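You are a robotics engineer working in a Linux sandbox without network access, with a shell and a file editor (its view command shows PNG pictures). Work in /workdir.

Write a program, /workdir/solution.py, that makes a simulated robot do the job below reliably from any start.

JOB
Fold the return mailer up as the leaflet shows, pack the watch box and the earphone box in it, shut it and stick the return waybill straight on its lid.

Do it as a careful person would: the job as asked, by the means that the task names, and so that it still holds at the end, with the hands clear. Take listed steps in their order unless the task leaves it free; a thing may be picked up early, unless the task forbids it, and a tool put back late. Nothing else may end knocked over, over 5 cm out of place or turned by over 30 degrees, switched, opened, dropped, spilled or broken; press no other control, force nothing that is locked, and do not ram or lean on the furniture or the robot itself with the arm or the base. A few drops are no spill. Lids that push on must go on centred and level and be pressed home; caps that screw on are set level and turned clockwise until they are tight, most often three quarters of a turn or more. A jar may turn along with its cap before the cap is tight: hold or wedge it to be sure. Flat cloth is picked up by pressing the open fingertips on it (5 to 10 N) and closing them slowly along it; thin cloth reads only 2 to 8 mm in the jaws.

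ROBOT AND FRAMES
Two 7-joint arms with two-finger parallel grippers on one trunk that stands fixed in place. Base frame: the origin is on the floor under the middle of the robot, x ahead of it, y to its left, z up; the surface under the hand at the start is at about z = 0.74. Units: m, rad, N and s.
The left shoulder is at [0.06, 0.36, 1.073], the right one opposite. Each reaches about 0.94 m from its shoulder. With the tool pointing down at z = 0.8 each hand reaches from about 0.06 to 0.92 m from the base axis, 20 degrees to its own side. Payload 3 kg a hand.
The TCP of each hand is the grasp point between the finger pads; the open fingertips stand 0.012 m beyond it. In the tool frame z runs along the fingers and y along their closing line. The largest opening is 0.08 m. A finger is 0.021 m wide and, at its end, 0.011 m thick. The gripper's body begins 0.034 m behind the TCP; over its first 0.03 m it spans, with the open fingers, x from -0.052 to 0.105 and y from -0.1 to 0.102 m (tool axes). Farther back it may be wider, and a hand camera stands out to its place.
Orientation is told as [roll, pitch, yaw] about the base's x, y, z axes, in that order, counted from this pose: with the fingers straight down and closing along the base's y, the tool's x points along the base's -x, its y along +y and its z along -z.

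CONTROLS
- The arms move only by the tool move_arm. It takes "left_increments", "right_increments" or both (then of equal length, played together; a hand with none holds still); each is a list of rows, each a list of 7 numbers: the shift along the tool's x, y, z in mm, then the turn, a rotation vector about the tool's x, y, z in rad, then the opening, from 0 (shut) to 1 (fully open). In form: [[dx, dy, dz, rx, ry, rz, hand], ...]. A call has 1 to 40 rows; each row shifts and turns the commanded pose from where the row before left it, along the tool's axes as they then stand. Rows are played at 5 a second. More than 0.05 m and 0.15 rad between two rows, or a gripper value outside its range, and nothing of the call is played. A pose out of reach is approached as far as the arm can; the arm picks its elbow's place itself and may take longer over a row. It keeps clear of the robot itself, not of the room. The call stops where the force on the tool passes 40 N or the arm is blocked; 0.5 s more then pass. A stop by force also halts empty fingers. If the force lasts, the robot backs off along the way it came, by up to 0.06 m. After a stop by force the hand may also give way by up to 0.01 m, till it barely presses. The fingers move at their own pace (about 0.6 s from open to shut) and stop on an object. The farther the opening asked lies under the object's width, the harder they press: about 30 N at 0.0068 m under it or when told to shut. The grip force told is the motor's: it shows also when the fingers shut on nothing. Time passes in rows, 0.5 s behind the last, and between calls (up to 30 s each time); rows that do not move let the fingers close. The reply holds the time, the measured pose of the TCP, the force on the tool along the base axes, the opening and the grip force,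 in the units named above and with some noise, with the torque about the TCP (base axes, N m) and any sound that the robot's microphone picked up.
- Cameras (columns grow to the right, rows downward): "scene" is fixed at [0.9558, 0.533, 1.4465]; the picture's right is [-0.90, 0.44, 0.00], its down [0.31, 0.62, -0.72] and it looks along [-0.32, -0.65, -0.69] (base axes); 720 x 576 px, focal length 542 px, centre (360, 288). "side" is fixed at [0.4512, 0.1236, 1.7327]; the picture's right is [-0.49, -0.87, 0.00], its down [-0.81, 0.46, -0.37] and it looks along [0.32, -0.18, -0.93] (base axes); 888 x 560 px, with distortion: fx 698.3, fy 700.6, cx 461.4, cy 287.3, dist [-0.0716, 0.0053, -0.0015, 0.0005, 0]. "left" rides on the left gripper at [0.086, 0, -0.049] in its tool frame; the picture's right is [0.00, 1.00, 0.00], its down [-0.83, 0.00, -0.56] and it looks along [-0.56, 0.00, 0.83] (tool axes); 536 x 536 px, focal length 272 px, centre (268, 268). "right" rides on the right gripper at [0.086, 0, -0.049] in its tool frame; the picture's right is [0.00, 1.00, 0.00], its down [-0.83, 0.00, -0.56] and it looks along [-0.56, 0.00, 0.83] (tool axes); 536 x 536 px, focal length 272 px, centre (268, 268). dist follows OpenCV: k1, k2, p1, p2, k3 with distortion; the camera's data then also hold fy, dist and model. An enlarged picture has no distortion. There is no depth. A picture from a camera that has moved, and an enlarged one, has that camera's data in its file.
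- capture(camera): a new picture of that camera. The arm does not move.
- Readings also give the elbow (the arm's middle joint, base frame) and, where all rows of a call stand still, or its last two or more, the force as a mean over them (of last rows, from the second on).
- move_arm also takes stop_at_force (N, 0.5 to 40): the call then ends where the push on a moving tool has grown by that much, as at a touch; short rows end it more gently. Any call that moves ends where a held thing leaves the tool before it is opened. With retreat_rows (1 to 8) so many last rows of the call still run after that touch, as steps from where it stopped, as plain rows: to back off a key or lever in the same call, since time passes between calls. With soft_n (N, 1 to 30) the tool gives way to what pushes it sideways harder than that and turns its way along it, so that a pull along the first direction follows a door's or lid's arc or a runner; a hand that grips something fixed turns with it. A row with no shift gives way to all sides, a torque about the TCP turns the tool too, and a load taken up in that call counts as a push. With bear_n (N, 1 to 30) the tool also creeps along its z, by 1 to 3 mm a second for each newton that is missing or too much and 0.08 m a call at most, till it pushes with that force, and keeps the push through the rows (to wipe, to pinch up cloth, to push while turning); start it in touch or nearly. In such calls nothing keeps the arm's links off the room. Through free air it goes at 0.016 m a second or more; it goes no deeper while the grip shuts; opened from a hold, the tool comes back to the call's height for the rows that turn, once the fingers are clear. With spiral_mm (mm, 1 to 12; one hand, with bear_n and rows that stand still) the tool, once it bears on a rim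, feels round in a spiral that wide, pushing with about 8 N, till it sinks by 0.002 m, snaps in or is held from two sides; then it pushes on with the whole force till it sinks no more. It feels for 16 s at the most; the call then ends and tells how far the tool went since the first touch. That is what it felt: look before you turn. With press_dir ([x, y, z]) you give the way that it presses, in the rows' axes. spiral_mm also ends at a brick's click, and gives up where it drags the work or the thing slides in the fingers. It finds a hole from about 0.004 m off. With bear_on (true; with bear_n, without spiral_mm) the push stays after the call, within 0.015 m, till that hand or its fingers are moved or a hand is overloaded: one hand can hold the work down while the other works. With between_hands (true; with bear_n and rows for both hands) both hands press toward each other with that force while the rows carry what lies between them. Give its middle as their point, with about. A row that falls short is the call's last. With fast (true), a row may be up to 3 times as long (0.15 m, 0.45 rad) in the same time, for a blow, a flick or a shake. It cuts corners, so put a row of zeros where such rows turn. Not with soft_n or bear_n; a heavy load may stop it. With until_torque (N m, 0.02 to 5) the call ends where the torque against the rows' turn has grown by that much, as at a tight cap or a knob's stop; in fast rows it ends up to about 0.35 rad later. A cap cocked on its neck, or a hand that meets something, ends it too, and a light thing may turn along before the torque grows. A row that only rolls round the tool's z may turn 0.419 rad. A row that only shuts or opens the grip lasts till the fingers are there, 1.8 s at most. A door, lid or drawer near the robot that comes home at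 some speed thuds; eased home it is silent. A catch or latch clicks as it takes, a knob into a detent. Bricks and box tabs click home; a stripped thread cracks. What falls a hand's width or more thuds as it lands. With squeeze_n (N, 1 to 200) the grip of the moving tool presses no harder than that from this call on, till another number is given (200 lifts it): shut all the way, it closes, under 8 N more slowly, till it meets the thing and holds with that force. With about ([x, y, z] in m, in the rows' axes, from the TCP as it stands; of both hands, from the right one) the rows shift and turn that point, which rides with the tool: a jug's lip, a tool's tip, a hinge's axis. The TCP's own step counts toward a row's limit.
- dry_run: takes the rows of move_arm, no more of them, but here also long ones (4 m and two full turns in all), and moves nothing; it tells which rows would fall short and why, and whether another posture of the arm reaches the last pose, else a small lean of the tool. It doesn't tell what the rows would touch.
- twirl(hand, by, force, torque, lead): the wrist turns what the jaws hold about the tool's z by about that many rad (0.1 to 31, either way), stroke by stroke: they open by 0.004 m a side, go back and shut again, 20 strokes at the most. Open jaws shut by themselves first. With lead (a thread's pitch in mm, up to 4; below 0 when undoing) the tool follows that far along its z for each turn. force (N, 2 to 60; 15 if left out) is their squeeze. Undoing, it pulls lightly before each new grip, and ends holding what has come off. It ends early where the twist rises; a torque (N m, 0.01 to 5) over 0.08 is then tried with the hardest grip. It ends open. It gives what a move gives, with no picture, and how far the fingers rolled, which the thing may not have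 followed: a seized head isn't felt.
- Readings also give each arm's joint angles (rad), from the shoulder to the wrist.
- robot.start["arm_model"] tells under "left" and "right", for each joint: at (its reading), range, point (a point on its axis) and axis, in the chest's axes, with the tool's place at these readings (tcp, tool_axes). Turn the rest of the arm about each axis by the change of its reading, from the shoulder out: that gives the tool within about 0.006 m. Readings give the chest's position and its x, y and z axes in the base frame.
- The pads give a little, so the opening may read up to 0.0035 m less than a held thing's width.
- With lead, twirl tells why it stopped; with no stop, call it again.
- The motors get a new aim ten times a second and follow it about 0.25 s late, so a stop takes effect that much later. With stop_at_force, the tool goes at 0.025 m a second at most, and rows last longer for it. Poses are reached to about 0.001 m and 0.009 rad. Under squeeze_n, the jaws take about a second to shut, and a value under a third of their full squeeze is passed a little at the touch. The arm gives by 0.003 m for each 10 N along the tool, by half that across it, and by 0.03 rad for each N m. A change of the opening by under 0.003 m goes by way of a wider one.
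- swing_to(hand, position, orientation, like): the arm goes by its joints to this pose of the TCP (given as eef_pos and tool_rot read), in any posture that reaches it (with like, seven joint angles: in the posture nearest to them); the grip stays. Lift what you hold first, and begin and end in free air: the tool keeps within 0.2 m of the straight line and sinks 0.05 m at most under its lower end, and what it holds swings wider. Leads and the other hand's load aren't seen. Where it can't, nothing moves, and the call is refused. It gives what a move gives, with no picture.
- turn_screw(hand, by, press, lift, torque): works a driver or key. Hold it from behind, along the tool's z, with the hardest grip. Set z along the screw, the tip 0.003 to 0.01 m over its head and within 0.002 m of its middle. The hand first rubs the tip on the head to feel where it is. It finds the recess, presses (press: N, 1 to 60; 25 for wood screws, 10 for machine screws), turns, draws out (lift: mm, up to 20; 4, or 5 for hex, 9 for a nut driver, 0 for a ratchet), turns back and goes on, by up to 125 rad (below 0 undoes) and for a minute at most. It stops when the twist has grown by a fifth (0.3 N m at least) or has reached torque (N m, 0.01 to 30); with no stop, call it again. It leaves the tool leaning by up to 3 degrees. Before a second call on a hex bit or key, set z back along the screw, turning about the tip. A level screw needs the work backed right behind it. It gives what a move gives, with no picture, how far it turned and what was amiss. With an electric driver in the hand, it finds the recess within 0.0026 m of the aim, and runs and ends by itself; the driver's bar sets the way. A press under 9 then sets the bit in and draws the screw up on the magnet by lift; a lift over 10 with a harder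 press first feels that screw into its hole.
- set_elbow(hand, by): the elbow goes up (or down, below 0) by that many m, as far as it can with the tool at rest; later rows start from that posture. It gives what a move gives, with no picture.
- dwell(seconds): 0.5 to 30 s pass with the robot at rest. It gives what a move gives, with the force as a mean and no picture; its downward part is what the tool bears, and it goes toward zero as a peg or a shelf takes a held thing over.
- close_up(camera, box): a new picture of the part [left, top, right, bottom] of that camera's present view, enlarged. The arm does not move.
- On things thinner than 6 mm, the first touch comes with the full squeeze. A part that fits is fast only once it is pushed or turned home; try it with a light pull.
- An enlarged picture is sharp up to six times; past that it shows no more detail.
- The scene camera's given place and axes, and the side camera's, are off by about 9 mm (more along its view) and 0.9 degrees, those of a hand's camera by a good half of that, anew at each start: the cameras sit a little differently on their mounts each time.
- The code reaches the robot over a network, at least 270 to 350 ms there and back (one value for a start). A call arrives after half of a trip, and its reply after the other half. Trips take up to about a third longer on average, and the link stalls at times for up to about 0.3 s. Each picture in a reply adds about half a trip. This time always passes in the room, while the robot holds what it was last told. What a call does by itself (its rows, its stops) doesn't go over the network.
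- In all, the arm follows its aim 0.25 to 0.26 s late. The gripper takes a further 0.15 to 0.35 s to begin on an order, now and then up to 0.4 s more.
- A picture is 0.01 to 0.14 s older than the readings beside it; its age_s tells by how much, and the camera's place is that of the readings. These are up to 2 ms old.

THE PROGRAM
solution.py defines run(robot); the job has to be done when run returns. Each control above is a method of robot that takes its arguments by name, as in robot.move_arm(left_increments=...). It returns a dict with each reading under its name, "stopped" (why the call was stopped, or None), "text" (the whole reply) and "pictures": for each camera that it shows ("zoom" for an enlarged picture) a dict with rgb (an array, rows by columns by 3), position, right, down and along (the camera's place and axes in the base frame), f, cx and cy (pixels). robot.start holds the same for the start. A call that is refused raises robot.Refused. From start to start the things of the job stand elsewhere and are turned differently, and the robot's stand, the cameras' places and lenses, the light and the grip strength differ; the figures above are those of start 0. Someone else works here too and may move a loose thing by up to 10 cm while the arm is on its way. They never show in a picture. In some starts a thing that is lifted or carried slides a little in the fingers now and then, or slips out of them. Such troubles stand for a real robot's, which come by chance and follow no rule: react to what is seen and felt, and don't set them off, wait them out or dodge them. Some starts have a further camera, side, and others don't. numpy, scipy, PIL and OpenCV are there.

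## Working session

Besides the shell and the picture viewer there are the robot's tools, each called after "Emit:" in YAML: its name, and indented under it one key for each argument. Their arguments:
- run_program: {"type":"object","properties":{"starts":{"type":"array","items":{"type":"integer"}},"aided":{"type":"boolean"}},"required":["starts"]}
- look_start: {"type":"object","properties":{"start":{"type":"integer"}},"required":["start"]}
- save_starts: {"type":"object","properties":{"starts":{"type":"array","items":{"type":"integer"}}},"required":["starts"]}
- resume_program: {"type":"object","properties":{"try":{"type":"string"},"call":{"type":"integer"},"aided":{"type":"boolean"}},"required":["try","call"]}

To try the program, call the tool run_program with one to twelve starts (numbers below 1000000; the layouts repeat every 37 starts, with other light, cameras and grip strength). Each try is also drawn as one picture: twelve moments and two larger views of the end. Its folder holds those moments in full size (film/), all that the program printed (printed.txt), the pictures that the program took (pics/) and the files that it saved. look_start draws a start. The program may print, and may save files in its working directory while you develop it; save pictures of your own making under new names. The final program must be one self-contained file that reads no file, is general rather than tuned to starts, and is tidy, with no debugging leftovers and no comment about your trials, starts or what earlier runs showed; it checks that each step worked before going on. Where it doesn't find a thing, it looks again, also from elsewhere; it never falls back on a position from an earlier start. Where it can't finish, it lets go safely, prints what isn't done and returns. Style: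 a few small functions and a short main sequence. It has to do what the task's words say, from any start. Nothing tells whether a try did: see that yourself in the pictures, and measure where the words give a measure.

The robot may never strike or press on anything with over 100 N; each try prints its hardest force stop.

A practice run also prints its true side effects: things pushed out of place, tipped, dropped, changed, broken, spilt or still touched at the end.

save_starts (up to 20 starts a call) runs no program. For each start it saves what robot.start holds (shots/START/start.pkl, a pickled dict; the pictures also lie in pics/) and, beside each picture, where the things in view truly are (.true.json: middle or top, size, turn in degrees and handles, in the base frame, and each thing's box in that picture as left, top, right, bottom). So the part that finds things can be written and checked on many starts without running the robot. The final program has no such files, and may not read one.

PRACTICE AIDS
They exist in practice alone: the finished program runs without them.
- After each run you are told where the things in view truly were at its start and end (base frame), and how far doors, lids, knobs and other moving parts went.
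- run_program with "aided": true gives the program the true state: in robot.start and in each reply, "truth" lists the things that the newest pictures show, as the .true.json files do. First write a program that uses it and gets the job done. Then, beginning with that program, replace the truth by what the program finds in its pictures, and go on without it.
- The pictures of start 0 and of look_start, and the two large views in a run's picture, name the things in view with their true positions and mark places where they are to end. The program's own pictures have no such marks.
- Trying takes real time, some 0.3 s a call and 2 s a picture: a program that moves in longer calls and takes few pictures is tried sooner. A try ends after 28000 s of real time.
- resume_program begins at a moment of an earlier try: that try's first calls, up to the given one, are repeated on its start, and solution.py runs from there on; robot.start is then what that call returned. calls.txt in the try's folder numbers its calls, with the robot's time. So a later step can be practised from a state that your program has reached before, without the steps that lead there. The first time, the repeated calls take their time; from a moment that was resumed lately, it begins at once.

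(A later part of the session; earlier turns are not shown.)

```bash
cd /workdir; ls; ls src; wc -l src/*; cat mk; cat src/a_base.py src/b_robot.py
```

```text
bak
dev
mk
pics
runs
shots
solution.py
src
start0
a_base.py
b_robot.py
c_see.py
d_fold.py
e_shut.py
m.py
z_dev.py
   77 src/a_base.py
  265 src/b_robot.py
  271 src/c_see.py
  208 src/d_fold.py
  140 src/e_shut.py
   11 src/m.py
   48 src/z_dev.py
 1020 total
#!/bin/bash
cd /workdir; cat src/[a-y]_*.py src/z_dev.py src/m.py > solution.py; python3 -c "import solution"
import re
from itertools import product

import cv2
import numpy as np
from scipy.spatial.distance import cdist
from scipy.spatial.transform import Rotation

# Lengths are in mm and angles in degrees unless a name says otherwise.
TABLE = 740.0
LEFT, RIGHT = -1, 1
NAME = {LEFT: 'left', RIGHT: 'right'}
DOWN = np.diag([-1.0, 1.0, -1.0])
X, Y, Z = np.eye(3)
REST = (0.2, -0.1, -0.1, 2.3, 0.2, 0.9, -1.0)
POSE = {'x': 10, 'y': 10, 'yaw': 6}


class Trouble(Exception):
    """A step did not work out."""


def cos(angle):
    return np.cos(np.radians(angle))


def sin(angle):
    return np.sin(np.radians(angle))


def turn(axis, angle):
    return cv2.Rodrigues(np.asarray(axis, float) * np.radians(angle))[0]


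def rotvec(matrix):
    return Rotation.from_matrix(matrix).as_rotvec()


def hand(azimuth, lean=0, tilt=0):
    """Tool axes: camera toward the azimuth, wrist leaning away from it and tilted along the jaws."""
    return turn(Z, azimuth + 180) @ DOWN @ turn(Y, lean) @ turn(X, tilt)


class Frame:
    """A place on the table. With side LEFT, poses written for the right hand come out mirrored."""

    def __init__(self, x, y, yaw, side=RIGHT, z=TABLE, pitch=0):
        self.x, self.y, self.yaw, self.side, self.pitch = x, y, yaw, side, pitch
        self.origin, self.axes = np.array([x, y, z]), turn(Z, yaw) @ turn(X, pitch)

    def on(self, side):
        return self.moved((0, 0, 0), 0, side)

    def moved(self, local, pitch=0, side=None):
        x, y, z = self.point(local)
        return Frame(x, y, self.yaw, side or self.side, z, self.pitch + pitch)

    def point(self, local):
        return self.origin + (np.asarray(local, float) * [self.side, 1, 1]) @ self.axes.T

    def local(self, point):
        return (np.asarray(point, float) - self.origin) @ self.axes * [self.side, 1, 1]

    def pose(self, local, axes, gap=0, spot=(0, 0, 12), rows=None):
        """The waypoint that puts a spot of the tool at a local point, with the jaws a gap apart."""
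        tcp = np.asarray(local, float) - axes @ spot
        axes = np.diag([self.side, 1, 1]) @ axes @ np.diag([1, self.side, 1])
        return self.point(tcp), self.axes @ axes, gap, rows


def raised(waypoint, by, rows=None):
    return waypoint[0] + by * Z, waypoint[1], waypoint[2], rows


def stay(rows, gap=None):
    return None, None, gap, rows


class Arm:
    """Kinematics of one arm, with balls that cover its links."""

    def __init__(self, start, side):
        model, chest = start['arm_model'][NAME[side]], np.array(start['chest axes'])
        origin = np.array(start['chest position']) * 1000
        self.side, self.zero, self.limits = side, np.array(model['at']), np.array(model['range'])
        self.points = np.array(model['point']) @ chest * 1000 + origin
        self.axes = np.array(model['axis']) @ chest
        self.axes /= np.linalg.norm(self.axes, axis=1, keepdims=True)
        self.tcp = np.array(model['tcp']) @ chest * 1000 + origin
        self.tool = Rotation.from_matrix((np.array(model['tool_axes']) @ chest).T).as_matrix()

    def forward(self, joints):
        spin, shift, points, axes = np.eye(3), np.zeros(3), [], []
        for point, axis, change in zip(self.points, self.axes, joints - self.zero):
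            points.append(spin @ point + shift)
            axes.append(spin @ axis)
            step = cv2.Rodrigues(axis * change)[0]
            shift, spin = shift + spin @ (point - step @ point), spin @ step
        return spin @ self.tcp + shift, spin @ self.tool, np.array(points), np.array(axes)

    def linearise(self, joints):
        tcp, tool, points, hinges = self.forward(joints)
        return tcp, tool, np.vstack([np.cross(hinges, (tcp - points) / 1000).T, 0.3 * hinges.T])

    def solve(self, joints, position, axes, rounds=5):
        """The nearest joint angles for a pose, and by how much they miss it."""
        for _ in range(rounds):
            tcp, tool, jacobian = self.linearise(joints)
            error = np.r_[(position - tcp) / 1000, 0.3 * cv2.Rodrigues(axes @ tool.T)[0].ravel()]
            if np.linalg.norm(error) < 3e-4:
                break
            change = jacobian.T @ np.linalg.solve(jacobian @ jacobian.T + 1e-4 * np.eye(6), error)
            joints = np.clip(joints + change * min(1, 0.3 / abs(change).max()), *self.limits.T)
        return joints, 1000 * np.linalg.norm(error)

    def room(self, joints):
        return np.minimum(joints - self.limits[:, 0], self.limits[:, 1] - joints).min()

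    def follow(self, joints, samples):
        """The largest miss along a path, how easy the path is (1 at best) and the arm's balls at each row."""
        miss, ease, balls = 0, 1, []
        for position, axes, gap in samples:
            before, (joints, error) = joints, self.solve(joints, position, axes)
            miss = max(miss, error)
            ease = min(ease, self.room(joints) / 0.2, (joints[5] - 0.05) / 0.3, (2.1 - abs(joints[[0, 2]]).max()) / 0.5, (0.75 - abs(joints - before).max()) / 0.4, 1.5 - error / 4)
            balls.append(self.balls(joints, gap))
        return miss, ease, balls

    def sound(self, joints):
        elbow = self.forward(joints)[2][3]
        return self.room(joints) > 0.05 and abs(joints[0]) < 1.8 and elbow[2] > TABLE + 330 and elbow[1] * self.side < -130

    def postures(self, position, axes):
        """Quite different postures that reach the same pose."""
        seeds = product((-1, 0, 1), (-2.2, -1, 1, 2.2), (-2.5, -0.8, 0.9))
        found = [self.solve(np.array([a, -0.2, -a, 2.3, b, 0.9, c]), position, axes, 40) for a, b, c in seeds]
        return [posture for posture, error in found if error < 1 and self.sound(posture)]

    def swivels(self, joints):
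        """Chains of postures that swing the elbow while the hand stays where it is."""
        (position, axes, jacobian), chains = self.linearise(joints), []
        for way in np.outer((-1, 1), np.linalg.svd(jacobian)[2][-1]):
            chain = [joints]
            for _ in range(7):
                free = np.linalg.svd(self.linearise(chain[-1])[2])[2][-1]
                way = free * np.sign(free @ way)
                posture, error = self.solve(chain[-1] + 0.5 * way, position, axes, 10)
                if error > 1 or not self.sound(posture):
                    break
                chain = chain + [posture]
                chains.append(chain)
        return chains

    def balls(self, joints, gap):
        tcp, tool, points, hinges = self.forward(joints)
        local = [(0, y, -55, 22) for y in range(-80, 81, 20)] + [(0, y, -78, 28) for y in range(-75, 76, 25)]
        local += [(0, 0, -z, 47) for z in (125, 160, 200, 245)]
        local += [(-38, 0, -52, 18), (-38, 0, -75, 18), (92, 0, -57, 20), (70, 0, -72, 9), (50, 0, -86, 9)]
        for way in (-1, 1):
            local += [(0, way * (gap / 2 + y), z, r) for y, z, r in ((5, 4, 8), (13, -14, 9), (17, -27, 11))]
            local.append((0, way * 62, -125, 32))
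        local = np.array(local, float)
        wrist, bulge = points[5], hinges[5] * self.side
        forearm = hinges[4] * np.sign(hinges[4] @ (wrist - points[3]))
        links = [(wrist - forearm * back + bulge * out, r) for back, out, r in (
            (0, -5, 54), (0, 55, 54), (15, 78, 47), (55, 94, 40), (95, 94, 38), (135, 82, 36),
            (175, 55, 45), (215, 15, 60), (260, 0, 60))]
        links += [((wrist + tcp - 207 * tool[:, 2]) / 2, 48), (points[3], 75), (points[2], 65)]
        return np.vstack([np.c_[tcp + local[:, :3] @ tool.T, local[:, 3]], [np.r_[c, r] for c, r in links]])


def clearance(first, second):
    """The least distance between the arms, given the balls of each at every row."""
    pairs = [(first[min(row, len(first) - 1)], second[min(row, len(second) - 1)]) for row in range(max(len(first), len(second)))]
    return min((cdist(a[:, :3], b[:, :3]) - a[:, 3:] - b[:, 3]).min() for a, b in pairs)


class Bot:
    """Moves the hands through waypoints (position, axes, gap, rows) given in the base frame."""

    def __init__(self, robot):
        self.robot, self.last = robot, robot.start
        self.arm = {side: Arm(robot.start, side) for side in NAME}
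        self.aim = {side: self.pose(side) for side in NAME}
        self.gap = {side: min(80, self.width(side)) for side in NAME}

    def read(self, side, key):
        return np.array(self.last[f'{NAME[side]}_{key}'])

    def pose(self, side):
        return self.read(side, 'eef_pos') * 1000, Rotation.from_euler('xyz', self.read(side, 'tool_rot')).as_matrix() @ DOWN

    def width(self, side):
        return float(self.read(side, 'grip_width')) * 1000

    def force(self, side):
        mean = f'{NAME[side]}_mean force' in self.last
        return self.read(side, 'mean force' if mean else 'contact_force')

    def samples(self, side, waypoints, step=45, spin=0.14, start=None):
        """One (position, axes, gap) for each row."""
        (position, axes), gap, out = start or self.aim[side], self.gap[side], []
        for to, to_axes, to_gap, rows in waypoints:
            shift = np.zeros(3) if to is None else to - position
            twist = np.zeros(3) if to_axes is None else rotvec(axes.T @ to_axes)
            widen = 0 if to_gap is None else to_gap - gap
            rows = max(rows or 1, int(np.ceil(max(np.linalg.norm(shift) / (48 if rows else step), np.linalg.norm(twist) / spin))))
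            for part in np.arange(1, rows + 1) / rows:
                out.append((position + shift * part, axes @ cv2.Rodrigues(twist * part)[0], gap + widen * (part if to is not None else 1)))
            position, axes, gap = out[-1]
        return out

    def follow(self, side, samples, joints=None):
        joints = self.read(side, 'joint angles') if joints is None else joints
        return self.arm[side].follow(joints, samples or [(*self.pose(side), self.gap[side])])

    def rehearse(self, plan):
        """The largest miss, the ease and the least clearance between the arms."""
        misses, eases, balls = zip(*(self.follow(side, plan.get(side)) for side in NAME))
        return max(misses), min(ease for side, ease in zip(NAME, eases) if side in plan), clearance(*balls)

    def move(self, paths, step=45, spin=0.14, **options):
        plan = {side: self.samples(side, path, step, spin) for side, path in paths.items()}
        miss, _, clear = self.rehearse(plan)
        if miss > 8 or clear < -5:
            raise Trouble('the arms cannot make this move')
        length = max(map(len, plan.values()))
        for first in range(0, length, 40):
            rows = {}
            for side, samples in plan.items():
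                rows[NAME[side] + '_increments'] = []
                for row in range(first, min(first + 40, length)):
                    (position, axes), (to, to_axes, gap) = self.aim[side], samples[min(row, len(samples) - 1)]
                    change = np.r_[(to - position) @ axes, rotvec(axes.T @ to_axes), np.clip(gap / 80, 0, 1)]
                    rows[NAME[side] + '_increments'].append(change.round(7).tolist())
                    self.aim[side], self.gap[side] = (to, to_axes), gap
            self.last = self.robot.move_arm(**rows, **options)
            if self.last['stopped']:
                self.aim = {side: self.pose(side) for side in NAME}
                lost = re.search(r'row (\d+) \((\w+) hand\): the held thing left', self.last['stopped'])
                if not lost or self.gap[LEFT if lost[2] == NAME[LEFT] else RIGHT] < 5:
                    raise Trouble(self.last['stopped'])
                row = first + int(lost[1]) - 1
                return self.move({side: [(*sample, 1) for sample in samples[min(row, len(samples) - 1):]] for side, samples in plan.items()})
        for side in plan:
            if np.linalg.norm(self.pose(side)[0] - self.aim[side][0]) > 14 + 0.35 * np.linalg.norm(self.force(side)):
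                self.aim[side] = self.pose(side)
                raise Trouble('an arm fell short')

    def route(self, side, path, height):
        """Waypoints up to a height, across and down to the path's start, turning the way that suits the wrist."""
        (position, axes), (to, to_axes, gap, _) = self.aim[side], path[0]
        start, end = (np.r_[p[:2], max(p[2], TABLE + height)] for p in (position, to))
        headings = [np.degrees(np.arctan2(m[1, 0] + m[0, 1], m[0, 0] - m[1, 1])) for m in (axes, to_axes)]
        leans = [rotvec(hand(heading).T @ m) for heading, m in zip(headings, (axes, to_axes))]
        shortest, ways = (headings[1] - headings[0] + 180) % 360 - 180, []
        for by in [shortest] + [shortest - 360 * np.sign(shortest)] * int(abs(shortest) > 20):
            rows = int(np.ceil(max(np.linalg.norm(end - start) / 45, np.hypot(np.radians(by), np.linalg.norm(leans[1] - leans[0])) / 0.125, 1)))
            across = [(start + (end - start) * part, hand(headings[0] + by * part) @ cv2.Rodrigues(leans[0] + (leans[1] - leans[0]) * part)[0], gap, None)
                      for part in np.arange(1, rows + 1) / rows]
            way = [(start, axes, None, None)] + across + path[:1]
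            ways.append((self.follow(side, self.samples(side, way + path[1:]))[1], way))
            if ways[-1][0] > 0:
                break
        return max(ways, key=lambda way: way[0])[1]

    def arrange(self, paths, enough=0.9):
        """Swing the elbows, with the hands at rest, into postures that suit the paths; tells how well they do."""
        plan = {side: self.samples(side, path) for side, path in paths.items()}
        _, ease, clear = self.rehearse(plan)
        if ease > enough and clear > 15 + 35 * enough:
            return enough
        options = []
        for side in NAME:
            joints = self.read(side, 'joint angles')
            chains = [[joints]] + (self.arm[side].swivels(joints) if side in plan else [])
            options.append([(chain, *self.follow(side, plan.get(side), chain[-1])[1:]) for chain in chains])

        def merit(pair):
            chains, eases, balls = zip(*pair)
            worst = min((clearance(*balls) - 15) / 35, *(ease for side, ease in zip(NAME, eases) if side in plan))
            return worst + 0.1 * sum(eases) - 0.02 * sum(map(len, chains))
        for side, (chain, _, _) in zip(NAME, max(product(*options), key=merit)):
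            all(self.swing(side, posture) for posture in chain[1:])
        _, ease, clear = self.rehearse(plan)
        return min(ease, (clear - 15) / 35)

    def swing(self, side, posture, pose=None):
        """Change the posture by a joint move; tells whether the arm found a way."""
        position, axes = pose or self.aim[side]
        posture = self.arm[side].solve(np.array(posture, float), position, axes, 30)[0]
        try:
            self.last = self.robot.swing_to(hand=NAME[side], position=(position / 1000).tolist(), like=posture.tolist(),
                                            orientation=Rotation.from_matrix(axes @ DOWN).as_euler('xyz').tolist())
        except self.robot.Refused:
            return False
        self.aim[side] = self.pose(side) if self.last['stopped'] else (position, axes)
        return not self.last['stopped']

    def best_posture(self, side, path):
        """The merit of the posture from which a path is easiest, and that posture, high over the path's start."""
        over = np.r_[path[0][0][:2], max(path[0][0][2], TABLE + 260)], path[0][1]
        samples, other, options = self.samples(side, path, start=over), self.follow(-side, None)[2], [(-9, REST, over)]
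        for posture in self.arm[side].postures(*over):
            _, ease, balls = self.follow(side, samples, posture)
            options.append((min(ease, (clearance(balls, other) - 15) / 35) - 0.02 * abs(posture - REST).sum(), posture, over))
        return max(options, key=lambda option: option[0])

    def leap(self, side, path):
        """Get to a path's start by a joint move where the wrist cannot turn there in its stride."""
        position, axes = self.aim[side]
        self.move({side: [(np.r_[position[:2], max(position[2], TABLE + 260)], axes, path[0][2], None)]})
        if not self.swing(side, *self.best_posture(side, path)[1:]):
            raise Trouble('the arm finds no way')
        self.move({side: path[:1]})

    def go(self, paths, height=170):
        """Travel over everything to the starts of the paths; one hand waits for the other where they would meet."""
        routes = {side: self.route(side, path, height) for side, path in paths.items()}
        orders = [routes] + [{**routes, side: [stay(len(self.samples(-side, routes[-side])))] + routes[side]}
                             for side in routes if -side in routes]
        clearances = []
        for order in orders:
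            clearances.append(self.rehearse({side: self.samples(side, path) for side, path in order.items()})[2])
            if clearances[-1] > 40:
                break
        order = orders[np.argmax(clearances)]
        if self.arrange(order, 0.4) > -0.3:
            self.move(order)
        else:
            for side, path in paths.items():
                self.leap(side, path)
        if self.arrange(paths) < -0.3 and len(paths) == 1:
            self.leap(*paths, *paths.values())

    def visit(self, side, path, height=170, **options):
        self.go({side: path}, height)
        self.move({side: path[1:]}, **options)

    def wait(self, seconds):
        self.last = self.robot.dwell(seconds=seconds)
```

```bash
cd /workdir; cat src/c_see.py
```

```text
def slab(outline, low, high):
    return np.array([(x, y, z) for z in (low, high) for x, y in outline], float)


def oblong(length, width):
    return [(length / 2 * a, width / 2 * b) for a, b in ((-1, -1), (1, -1), (1, 1), (-1, 1))]


def rim(corners):
    """Points along a polygon's sides."""
    corners = np.asarray(corners, float)
    return np.vstack([corners + (np.roll(corners, 1, axis=0) - corners) * part for part in (0, 0.25, 0.5, 0.75)])


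def blank():
    """The mailer's panels as name: (parent, a point on the crease, its axis, slab). A side's names carry the side."""
    def whole(half):
        return slab(half + [(-x, y) for x, y in half[::-1]], -1.5, 1.5)
    panels = {'base': (None, 0 * X, X, whole([(103.3, -61.5), (103.3, 61.5)])),
              'front': ('base', -61.5 * Y, -X, whole([(100, -124.4), (100, -61.5)])),
              'back': ('base', 61.5 * Y, X, whole([(100, 61.5), (100, 124.4)])),
              'lid': ('back', 124.4 * Y, X, whole([(92, 124.4), (92, 244.5)])),
              'tuck': ('lid', 244.5 * Y, X, whole([(87.5, 244.5), (87.5, 280), (81, 295), (66, 302)]))}
    ear = [(100, 64.5), (153, 64.5), (157, 68.5), (157, 106.5), (132, 120), (100, 122.5)]
    for side, (name, parent, outline) in product(NAME, (
            ('back ear', 'back', ear), ('front ear', 'front', [(x, -y) for x, y in ear]),
            ('wing', 'lid', [(92, 127), (110, 133), (128, 151), (146, 177.5), (146, 218.5), (92, 238)]),
            ('outer', 'base', [(103.3, -63.5), (166.3, -63.5), (166.3, 63.5), (103.3, 63.5)]),
            ('top', 'outer', [(166.3, -59.3), (173.1, -59.3), (173.1, 59.3), (166.3, 59.3)]),
            ('inner', 'top', [(173.1, -59.3), (234, -56.3), (234, 56.3), (173.1, 59.3)]))):
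        solid = slab([(side * x, y) for x, y in outline], -1.5, 1.5)
        panels[name, side] = (parent if parent in panels else (parent, side), side * outline[0][0] * X, -side * Y, solid)
    return panels


class Thing:
    """Something to be found in pictures: its colour, its shape and its state (x, y, yaw and more)."""

    def __init__(self, name, colour, size=(0, 0, 0), **state):
        self.name, self.colour, self.size, self.state = name, colour, size, state

    @property
    def frame(self):
        return Frame(self.state['x'], self.state['y'], self.state['yaw'])

    def parts(self, state):
        axes = turn(X, state.get('pitch', 0)) @ turn(Z, state.get('spin', 0))
        return [slab(oblong(*self.size[:2]), 0, self.size[2]) @ axes.T + state.get('z', 0) * Z]

    def solids(self, state=None):
        state = state or self.state
        frame = Frame(state['x'], state['y'], state['yaw'])
        return [frame.point(part) for part in self.parts(state)]

    def probes(self):
        """Points that should show the thing's colour (weight over 0) and points that should not."""
        top = self.parts(self.state)[0][4:]
        edge = np.vstack([top, (top + np.roll(top, 1, axis=0)) / 2]) - top.mean(0)
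        points = np.vstack([edge * 0.4, edge * 0.8, edge + 14 * np.sign(edge.round())]) + top.mean(0)
        return points, np.repeat([0.5, 0.5, -1], 8) / 16

    def distance(self, points):
        """How far the nearest of some points lies outside the thing, seen from above."""
        beyond = abs(self.frame.local(points)[:, :2]) - np.array(self.size[:2]) / 2
        return (np.linalg.norm(beyond.clip(0), axis=1) + beyond.max(1).clip(None, 0)).min()


class Mailer(Thing):
    PANELS = blank()

    def parts(self, state):
        placed = {None: (np.eye(3), 1.5 * Z)}
        for name, (parent, crease, axis, _) in self.PANELS.items():
            (axes, origin), fold = placed[parent], turn(axis, state.get(name, 0))
            placed[name] = axes @ fold, origin + axes @ (crease - fold @ crease)
        return [placed[name][1] + panel[3] @ placed[name][0].T for name, panel in self.PANELS.items()]

    def probes(self):
        parts = self.parts(self.state)
        inside = np.vstack([(part.mean(0) + part[:len(part) // 2]) / 2 for part in parts])
        grid = np.array(list(product(range(-270, 271, 30), range(-160, 341, 30), [0])), float)
        hulls = [cv2.convexHull(part[:, :2].astype(np.float32)) for part in parts]
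        ring = np.array([point for point in grid if -40 < max(cv2.pointPolygonTest(hull, point[:2], True) for hull in hulls) < -10])
        return np.vstack([inside, ring]), np.r_[np.full(len(inside), 0.5 / len(inside)), np.full(len(ring), -0.5 / len(ring))]

    def outline(self):
        """Points along the edges that are low enough to touch things on the table."""
        points = np.vstack([rim(part[:len(part) // 2]) for part in self.parts(self.state)])
        return points[points[:, 2] < 80]


def table_colour(rgb):
    """The green of the table as a camera renders it, as logarithms."""
    light = np.log(cv2.GaussianBlur(rgb, (0, 0), 2) + 3.0).reshape(-1, 3)
    green = (light[:, 1] - light[:, 0] > 0.07) & (light[:, 1] - light[:, 2] > -0.02) & (light[:, 1] > 3.8)
    return np.median(light[green], axis=0)


class View:
    """A picture with its camera's place. The mount holds the camera's errors: a shift in mm, a turn in degrees."""

    def __init__(self, camera, picture, table, mount, balls):
        rgb = picture['rgb']
        if 'dist' in picture:
            lens, plain = (np.array([[picture['f'], 0, picture['cx']], [0, picture[fy], picture['cy']], [0, 0, 1]]) for fy in ('fy', 'f'))
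            rgb = cv2.undistort(rgb, lens, np.array(picture['dist']), None, plain)
        self.camera, self.mount, self.shape = camera, mount, rgb.shape[:2]
        self.position = np.array(picture['position']) * 1000
        self.axes = np.array([picture[key] for key in ('right', 'down', 'along')]).T
        self.focal, self.centre = picture['f'], np.array([picture['cx'], picture['cy']]) - 0.5
        light = np.log(cv2.GaussianBlur(rgb.astype(np.float32), (0, 0), 1) + 3) - table
        red, blue, bright = light[..., 0] - light[..., 1], light[..., 2] - light[..., 1], light[..., 1]
        clear = ~self.hidden(balls)
        grey = (np.hypot(red - 0.16, blue - 0.12) < 0.08) & clear
        self.masks = {'table': (np.hypot(red, blue) < 0.09) & (bright > -0.9),
                      'card': (red - blue > 0.35) & (red < 0.7) & (blue < -0.05) & (bright > -1.1),
                      'blue': (blue - red > 0.25) & (blue > 0.25) & (bright > -1.3),
                      'white': grey & (bright > -0.1), 'dark': clear & (bright < -0.3)}

    def hidden(self, balls):
        """Where the arms are in the picture."""
        canvas = np.zeros(self.shape, np.uint8)
        for (*_, radius), local, pixel in zip(balls, self.local(balls[:, :3]), self.project(balls[:, :3])):
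            if local[2] > radius + 15:
                cv2.circle(canvas, pixel.astype(int), int(self.focal * (radius + 6) / local[2]), 1, -1)
        return canvas > 0

    def local(self, points, mount=None):
        mount = self.mount if mount is None else mount
        return ((points - self.position) @ self.axes - mount[:3]) @ turn(mount[3:], 1)

    def project(self, points, mount=None):
        local = self.local(points, mount)
        return self.focal * local[..., :2] / np.maximum(local[..., 2:], 10) + self.centre

    def evidence(self, colour):
        """1 where a colour shows, -1 where what should lie around it shows, 0 where something else does."""
        own, *others = (self.masks[name].astype(np.uint8) for name in colour)
        own = cv2.morphologyEx(own, cv2.MORPH_CLOSE, np.ones((5, 5)))
        return np.where(own, 1, -np.max(others, axis=0).astype(np.float32)).astype(np.float32)

    def sample(self, image, points):
        return cv2.remap(image, self.project(points).astype(np.float32), None, cv2.INTER_LINEAR)

    def cover(self, solids, mount=None):
        """How much of each cell of 4 x 4 pixels the solids fill."""
        canvas = np.zeros((self.shape[0] // 4 * 8, self.shape[1] // 4 * 8), np.uint8)
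        pixels = ((self.project(np.vstack(solids), mount) * 2 + 0.5) * 16).round().astype(np.int32)
        for corners in np.split(pixels, np.cumsum([len(solid) for solid in solids[:-1]], dtype=int)):
            cv2.fillConvexPoly(canvas, cv2.convexHull(corners), 255, shift=4)
        return cv2.resize(canvas, None, fx=1 / 8, fy=1 / 8, interpolation=cv2.INTER_AREA).astype(np.float32) / 255

    def cells(self, colour):
        """For each cell, how much of it tells anything and how much of it shows the colour."""
        evidence = self.evidence(colour)[:self.shape[0] // 4 * 4, :self.shape[1] // 4 * 4]
        known = cv2.morphologyEx(abs(evidence), cv2.MORPH_CLOSE, np.ones((5, 5)))
        return [cv2.resize(image, None, fx=1 / 4, fy=1 / 4, interpolation=cv2.INTER_AREA) for image in (known, (known + evidence) / 2)]


class Match:
    """Compares a thing's outline with some pictures, and changes its state to suit them."""

    def __init__(self, views, thing):
        self.thing, points = thing, np.vstack(thing.solids()) if 'x' in thing.state else None
        self.views = [view for view in views if points is None or view.local(points)[:, 2].min() > 20]
        self.cells = [view.cells(thing.colour) for view in self.views]

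    def misfit(self, changes, blur=1):
        state, rows = {**self.thing.state, **changes}, []
        solids = self.thing.solids(state)
        for view, (known, shown) in zip(self.views, self.cells):
            mount = np.array([state.get((view.camera, index), view.mount[index]) for index in range(6)])
            rows.append(cv2.GaussianBlur(known * view.cover(solids, mount) - shown, (0, 0), blur).ravel())
        return np.concatenate(rows)

    def cost(self, changes):
        return (self.misfit(changes) ** 2).sum()

    def agreement(self):
        """The share of the outline's inside that shows the thing's colour."""
        covers = [view.cover(self.thing.solids()) for view in self.views]
        known, shown = np.sum([[(cover * image).sum() for image in cells] for cover, cells in zip(covers, self.cells)], axis=0)
        return shown / (known + 3)

    def search(self, centre, reach, yaws, step=12):
        """The best place for the thing on a grid."""
        points, weights = self.thing.probes()
        grid = np.array([(x, y, TABLE) for x, y in product(*(c + np.arange(-r, r + 1, step) for c, r in zip(centre, reach)))])
        images = [cv2.GaussianBlur(view.evidence(self.thing.colour), (0, 0), 3) for view in self.views]
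        scores = np.array([np.sum([view.sample(image, grid[:, None] + points @ turn(Z, yaw).T) @ weights
                                   for view, image in zip(self.views, images)], axis=0) for yaw in yaws])
        row, column = np.unravel_index(scores.argmax(), scores.shape)
        return {'x': grid[column, 0], 'y': grid[column, 1], 'yaw': float(yaws[row])}

    def scan(self, fold):
        """Try a fold at all angles; it stays at the expected one unless the pictures speak against that."""
        expected = self.thing.state[fold]
        self.thing.state[fold] = min(np.arange(expected % 10, 130, 10), key=lambda angle: self.cost({fold: angle}) + ((angle - expected) / 25) ** 2)

    def fit(self, spreads, blurs=(2.5, 1.5, 1)):
        """Gauss-Newton steps on the entries of the state that have a spread."""
        def residual(values):
            return np.r_[self.misfit(dict(zip(spreads, values)), blur), 0.7 * (values - first) / spread]
        spread = np.array(list(spreads.values()), float)
        values = first = np.array([self.thing.state.get(key, 0) for key in spreads], float)
        for blur in np.repeat(blurs, 2):
            steps = np.diag(spread / 10 * blur)
            jacobian = np.array([residual(values + step) - residual(values - step) for step in steps]) / 2
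            values = values - np.clip(np.linalg.solve(jacobian @ jacobian.T, jacobian @ residual(values)), -8, 8) @ steps
        self.thing.state.update(zip(spreads, values))


def table_edge(views, y):
    """The x of the table's near edge, from cameras that are over the table."""
    xs = np.arange(230.0, 640)
    grid = np.stack(np.broadcast_arrays(xs[:, None], y + np.arange(-600.0, 400, 15), TABLE), axis=-1)
    steps = 0
    for view in views:
        table, off = (view.sample(mask.astype(np.float32), grid) for mask in (view.masks['table'], ~view.masks['table'] & ~view.masks['card']))
        steps = steps + (np.roll(off, 3, axis=0) * np.roll(table, -3, axis=0)).sum(1)
    return xs[cv2.GaussianBlur(steps[5:-5], (0, 0), 2).argmax() + 5]


def shift(first, second):
    """How far apart two places are, counting a degree as 2 mm."""
    return np.hypot(first.x - second.x, first.y - second.y) + 2 * abs((first.yaw - second.yaw + 180) % 360 - 180)


class Eyes:
    """All the cameras that this start has."""

    def __init__(self, bot):
        self.bot, pictures = bot, bot.robot.start['pictures']
        self.tables = {camera: table_colour(picture['rgb']) for camera, picture in pictures.items()}
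        self.mounts = {camera: np.zeros(6) for camera in pictures}
        self.views = [self.view(camera, picture) for camera, picture in pictures.items()]

    def view(self, camera, picture):
        balls = np.vstack([self.bot.follow(side, None)[2][0] for side in NAME])
        return View(camera, picture, self.tables[camera], self.mounts[camera], balls)

    def look(self):
        self.views = [self.view(camera, self.bot.robot.capture(camera=camera)['pictures'][camera]) for camera in self.mounts]
        return self.views

    def calibrate(self, views, mailer):
        """The flat blank serves as a target for finding how each camera sits on its mount."""
        spreads = {(camera, index): (4 if index < 3 else 0.6) * (1 if camera in NAME.values() else 2)
                   for camera in self.mounts for index in range(6)}
        Match(views, mailer).fit({**POSE, **spreads}, (4, 2.5, 1.5, 1))
        for camera, index in spreads:
            self.mounts[camera][index] = mailer.state.pop((camera, index))

    def track(self, thing, folds=(), fresh=True):
        """Find a thing near where it was, with the angles of its folds; tells how far it has moved."""
        before = thing.frame
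        thing.state.update(folds)
        match = Match(self.look() if fresh else self.views, thing)
        found = match.search((before.x, before.y), (132, 132), before.yaw + np.arange(-40, 41, 10))
        if match.cost(found) < match.cost({}):
            thing.state.update(found)
        match.fit(POSE, (4, 2.5))
        for fold in folds:
            match.scan(fold)
        match.fit({**POSE, **{key: 10 for key in thing.state if key in Mailer.PANELS}})
        if match.agreement() < 0.6:
            thing.state.update(x=before.x, y=before.y, yaw=before.yaw)
            raise Trouble(f'the {thing.name} is not to be seen')
        return shift(before, thing.frame)
```

```bash
cd /workdir; cat src/d_fold.py
```

```text
def park(bot, frame, *sides, height=270):
    """Take the hands out to the sides, from where their cameras see the mailer."""
    x = np.clip(frame.x + 40, 520, 640)
    bot.go({side: [(np.array([x, frame.y - side * 320, TABLE + 270]), hand(-90 * side, -12), 80, None)] for side in sides or NAME}, height)
    for side in sides or NAME:
        rest = bot.arm[side].solve(np.array(REST), *bot.aim[side], 30)[0]
        if abs(bot.read(side, 'joint angles') - rest).max() > 0.6:
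            bot.swing(side, rest)


def hold_front(frame, side, angle, lift=0, rows=None, gap=0, tool=None):
    """The pose whose jaws lie about the front wall when that stands at an angle."""
    point = [82, -61.5 - 51 * cos(angle), 1.5 + 51 * sin(angle) + lift]
    return frame.on(side).pose(point, turn(X, 90 - (tool or angle)) @ hand(0, -6), gap, (0, 0, 0), rows)


def press_down(frame, x, y, axes, gap=80):
    """Waypoints from over the card till the fingertips press on it."""
    spot = (-10 * np.sign(axes[2, 0]), 0, 12)
    return [frame.pose((x, y, z), axes, gap, spot, rows) for z, rows in ((40, None), (10, 3), (-4, 10))] + [stay(2)]


def slide_blank(bot, frame, goal):
    """Push the flat blank along with a finger in the corner behind each side flap."""
    def at(place, y, z, rows=None, x=170):
        return {side: [place.on(side).pose((x, y, z), hand(-125, 0, -5), 80, (0, -45, 12), rows)] for side in NAME}
    bot.go(at(frame, 84, 25), 120)
    bot.move(at(frame, 80, 1.4, 10))
    bot.move(at(frame, 71, 1.4, 3))
    bot.move(at(goal, 70, 1.4), step=7, spin=0.03)
    bot.move({side: at(goal, 80, 2, 3, 182)[side] + at(goal, 80, 100, x=182)[side] for side in NAME})


def raise_front_wall(bot, side, frame):
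    """The front wall juts out over the table's edge: lift it with a finger while the other hand holds the base."""
    def finger(point, rows=None):
        return frame.on(side).pose(point, hand(90, 30), 0, (10, 0, 12), rows)

    def under(angle, rows=None):
        edge = np.array([60, -61.5 - 63 * cos(angle) - 1.5 * sin(angle), 1.5 + 63 * sin(angle) - 1.5 * cos(angle)])
        slope = max(angle, 60)
        return finger(edge + 18 * np.array([0, cos(slope), -sin(slope)]), rows)
    press = press_down(frame.on(-side), 60, 22, hand(-90, 30))
    reach = [finger((60, -140, 90)), finger((60, -140, 30)), finger((60, -140, -22), 4), under(-6, 4)]
    lift = [under(angle) for angle in range(0, 101, 5)] + [stay(4)] + [under(angle) for angle in range(85, 30, -10)]
    bot.go({-side: press, side: reach + lift}, 100)
    bot.move({-side: press, side: reach})
    bot.move({side: lift + [finger((60, -135, 35)), reach[0]]})
    park(bot, -side, height=150)


def take_front_wall(bot, side, frame, angle, ahead=(), height=100):
    """Pinch the front wall where it stands."""
    steep = np.clip(angle + 14, 62, 89)
    around = hold_front(frame, side, angle, -1, 5, 60, steep)
    over = raised(around, 45)
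    path = [(over[0] - 45 * frame.axes[:, 1], *over[1:]), over, around, hold_front(frame, side, angle, -1, 2, 30, steep), hold_front(frame, side, steep, rows=4), stay(3)]
    bot.go({side: path + list(ahead)}, height)
    bot.move({side: path})
    if not 1.2 < bot.width(side) < 5:
        raise Trouble('the front wall is not in the jaws')


def let_go(bot, side):
    position = bot.aim[side][0]
    bot.move({side: [stay(3, 50), (position + 35 * Z, None, None, None), (position + 60 * Z - 45 * X, None, None, None)]})


def raise_back_wall(bot, side, frame, goal):
    """Draw the blank to its working place. One hand pins the back wall while the other swings the base up."""
    def swung(angle):
        position, axes, gap, _ = hold_front(goal, side, 80 + 0.38 * angle, 123 * sin(angle) + 2)
        return position + goal.axes @ Y * (123 - 123 * cos(angle)), axes, gap, None
    carry = [hold_front(frame, side, 80, 2), hold_front(goal, side, 80, 2)]
    up, down = [swung(angle) for angle in range(4, 89, 4)] + [stay(3)], [swung(angle) for angle in range(82, 1, -8)]
    bend = [hold_front(goal, side, angle) for angle in range(90, 126, 7)] + [stay(15), hold_front(goal, side, 70)]
    pin = press_down(goal.on(-side), 90, 104, hand(90, -22, 15), 0)
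    take_front_wall(bot, side, frame, 46, carry + up + down + bend)
    bot.move({side: carry}, step=25)
    bot.visit(-side, pin, 130)
    NOTE(bot, 'pinned')
    bot.move({side: up + down[:5]})
    bot.move({-side: [raised(pin[0], -20, 3), raised(pin[0], 160)]})
    bot.move({side: down[5:] + bend})
    let_go(bot, side)
    NOTE(bot, 'back')


def overbend_back_wall(bot, side, frame, start):
    """Card keeps a good half of a bend, so the back wall is pressed far over to make it stand upright."""
    def behind(angle, reach=218, off=0, rows=None):
        point = (35, 61.5 + reach * cos(angle) + off * sin(angle), 1.5 + reach * sin(angle) - off * cos(angle))
        lean = np.interp(angle, (40, 110, 132, 150), (-22, 5, 40, 36))
        return frame.on(side).pose(point, hand(-90, lean), 0, (10, 0, 12), rows)
    press = press_down(frame.on(-side), 200, 0, hand(0, -15))
    over = [raised(behind(start - 5, 262), 90), behind(start - 5, 262), behind(start - 3, 238), behind(start + 3, 226)]
    over += [behind(angle) for angle in np.linspace(start + 8, 125, 18)]
    flat = [behind(angle, reach, 2, 3) for angle, reach in ((131, 190), (135, 150), (139, 110), (142, 80), (146, 58))]
    away = [behind(146, 58, 2, 2), behind(138, 60, 6), behind(125, 120, 15), behind(110, 200, 15), behind(100, 230, 15), behind(80, 290)]
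    bot.go({-side: press, side: over + flat + away}, 230)
    bot.move({-side: press})
    bot.move({side: over + flat})
    NOTE(bot, '146')
    bot.move({side: [behind(160, 54, 2, 6), stay(3)]})
    NOTE(bot, 'flat', 1)
    bot.wait(4)
    bot.move({side: away})
    bot.move({-side: [raised(press[0], 130)]})
    NOTE(bot, 'back')


def fold_ears(bot, side, frame):
    """Push the front ear in with the back of a finger, hook the back ear from under the wing and push it in too."""
    frame = frame.on(side)

    def around(angle, reach, off):
        return np.array([100 + reach * cos(angle) + off * sin(angle), 61.5 - reach * sin(angle) + off * cos(angle), 0])

    def front(angle, out=0):
        return frame.pose(around(angle, 42, 11) * [1, -1, 1] + (out, 0, 38), hand(-90, -10), 80, (0, 45, 12))

    def hook(angle, out=0, back=6):
        azimuth, lean, tilt, gap, reach = (np.interp(angle, (-35, 0, 90), values) for values in (
            (255, 215, 145), (35, 52, 46), (-5, 3, 15), (80, 80, 51), (50, 50, 40)))
        return frame.pose(around(angle, reach, 3) + (out, back, 45), hand(azimuth, lean, tilt), gap, (0, gap / 2, 8))

    def back(angle, out=0):
        sunk, azimuth = (np.interp(angle, (60, 150), values) for values in ((0, 6), (-74, -86)))
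        return frame.pose(around(angle, 42, 11) + (out, sunk, 37), hand(azimuth, -28), 80, (0, 45, 12))

    bot.visit(side, [raised(hook(-35, 45, 14), 50), hook(-35, 20, 14), hook(-35, 0, 14)] + [hook(angle) for angle in range(-30, 91, 10)]
              + [stay(4)] + [hook(angle) for angle in range(75, 20, -15)] + [hook(25, 30), raised(hook(25, 75, -60), 60)], 90)
    NOTE(bot, 'hooked')
    bot.visit(side, [raised(front(-25), 50)] + [front(angle) for angle in range(-25, 146, 10)] + [stay(8)]
              + [front(angle) for angle in range(135, 60, -10)] + [front(60, 45)], 100)
    NOTE(bot, 'front ear')
    bot.visit(side, [raised(back(25, 45), 35), back(25, 30)] + [back(angle) for angle in range(25, 156, 10)] + [stay(8)], 60)
    NOTE(bot, 'back ear bent')
    bot.move({side: [back(angle) for angle in range(145, 60, -10)] + [back(60, 35), raised(back(70, 110), 55)]})
    NOTE(bot, 'back ear')


def raise_side_wall(bot, side, frame, slack):
    """The other hand lifts the mailer by its front wall so that a finger gets under the side flap."""
    def under(angle, out=0, up=0, rows=None):
        slope = max(angle, 42)
        edge = np.array([103.3 + 130 * cos(angle) + 1.5 * sin(angle), -5, 1.5 + 130 * sin(angle) - 1.5 * cos(angle)])
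        axes = hand(180 - 25 * max(angle - 30, 0) / 60, 48)
        return frame.on(side).pose(edge - 20 * np.array([cos(slope), 0, sin(slope)]) + (out, 0, up), axes, 0, (10, 0, 12), rows)
    if slack:
        lift, reach = [(70, 0), (58, 100)], [under(28, 60), under(28, 15, rows=5)]
        lower = [(66, 50, under(28, rows=4)), (74, 0, under(28, rows=8)), (89, 0, under(32, rows=4))]
    else:
        lift, reach = [(89, 130)], [under(0, 50, 110), under(0, 0, 112, 5)]
        lower = [(89, 120 * (1 - angle / 48), under(angle, 0, 120 * (1 - angle / 48), 3)) for angle in range(0, 49, 12)]
    fold = [under(angle) for angle in range(36 if slack else 52, 95, 4)] + [stay(4)]
    fold += [under(angle) for angle in range(85, 35, -9)] + [under(40, 35, 20)]
    bot.go({side: reach + fold}, 100)
    bot.move({-side: [hold_front(frame, -side, *step) for step in lift] + [stay(2)]}, step=14)
    bot.move({side: reach})
    bot.move({-side: [hold_front(frame, -side, angle, up, pose[3]) for angle, up, pose in lower], side: [pose for *_, pose in lower]})
    NOTE(bot, 'on finger')
    bot.move({side: fold})
    NOTE(bot, 'flap')


def nudge_back_wall(bot, side, frame, angle=89):
    """Jolts let the back wall sink open: set it upright again."""
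    def behind(angle, reach=222, rows=None):
        point = (62, 63 + reach * cos(angle), 1.5 + reach * sin(angle))
        return frame.on(side).pose(point, hand(-90, 0, -15), 0, (10, 0, 12), rows)
    bot.visit(side, [behind(58, 300), behind(58), behind(72, rows=4), behind(angle, rows=12), stay(3),
                     behind(angle - 8, rows=6), behind(angle - 10, 290)], 285)


def roll_side_wall(bot, side, frame):
    """One finger wraps the flap over and down, the other backs the outer wall; a squeeze sets the tabs."""
    def finger(x, z, gap, tilt, rows=None):
        return frame.on(side).pose((x, -4, z), hand(-90, -6, tilt), gap, (0, gap / 2, 12), rows)
    upright = [finger(x, z, 10, -22) for x, z in ((250, 100), (246, 74), (226, 58))]
    upright += [finger(116 + 108 * cos(angle), 1.5 + 108 * sin(angle), np.interp(angle, (48, 72), (10, 45)), -20) for angle in range(30, 91, 6)]
    over = [finger(x, z, 45, tilt, 2) for x, z, tilt in ((104, 108, -17), (92, 104, -20), (80, 98, -23), (72, 88, -25), (67, 76, -25))]
    down = [finger(x, z, gap, tilt, 3) for x, z, gap, tilt in (
        (66, 64, 45, -22), (67, 52, 42, -16), (73, 40, 35, -10), (82, 32, 26, -6), (89, 30, 18, -3))]
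    bot.go({side: upright + over + down}, 110)
    bot.move({side: upright + over + [stay(2)]})
    NOTE(bot, 'over')
    bot.move({side: down + [stay(2)]})
    NOTE(bot, 'down')
    seat_tabs(bot, side, frame)


def seat_tabs(bot, side, frame):
    def astride(z, gap, rows=None, x=100):
        return frame.on(side).pose((x, -4, z), hand(-90, -6), gap, rows=rows)
    clicks = 0
    for gap, z in ((7, 22), (7, 19), (4, 20), (8.5, 20)):
        bot.move({side: [astride(38, gap, 6, 99), stay(4)]})
        NOTE(bot, 'squeezed')
        bot.move({side: [astride(z, gap, 5), stay(3)]})
        NOTE(bot, f'pressed {z} {bot.pose(side)[0][2] - 752:.1f}')
        clicks += bot.last['text'].count('click')
        if clicks >= 2:
            break
    bot.move({side: [astride(24, gap, 3), stay(3, 30), astride(28, 30, 3), astride(110, 30)]})
    NOTE(bot, 'done')
```

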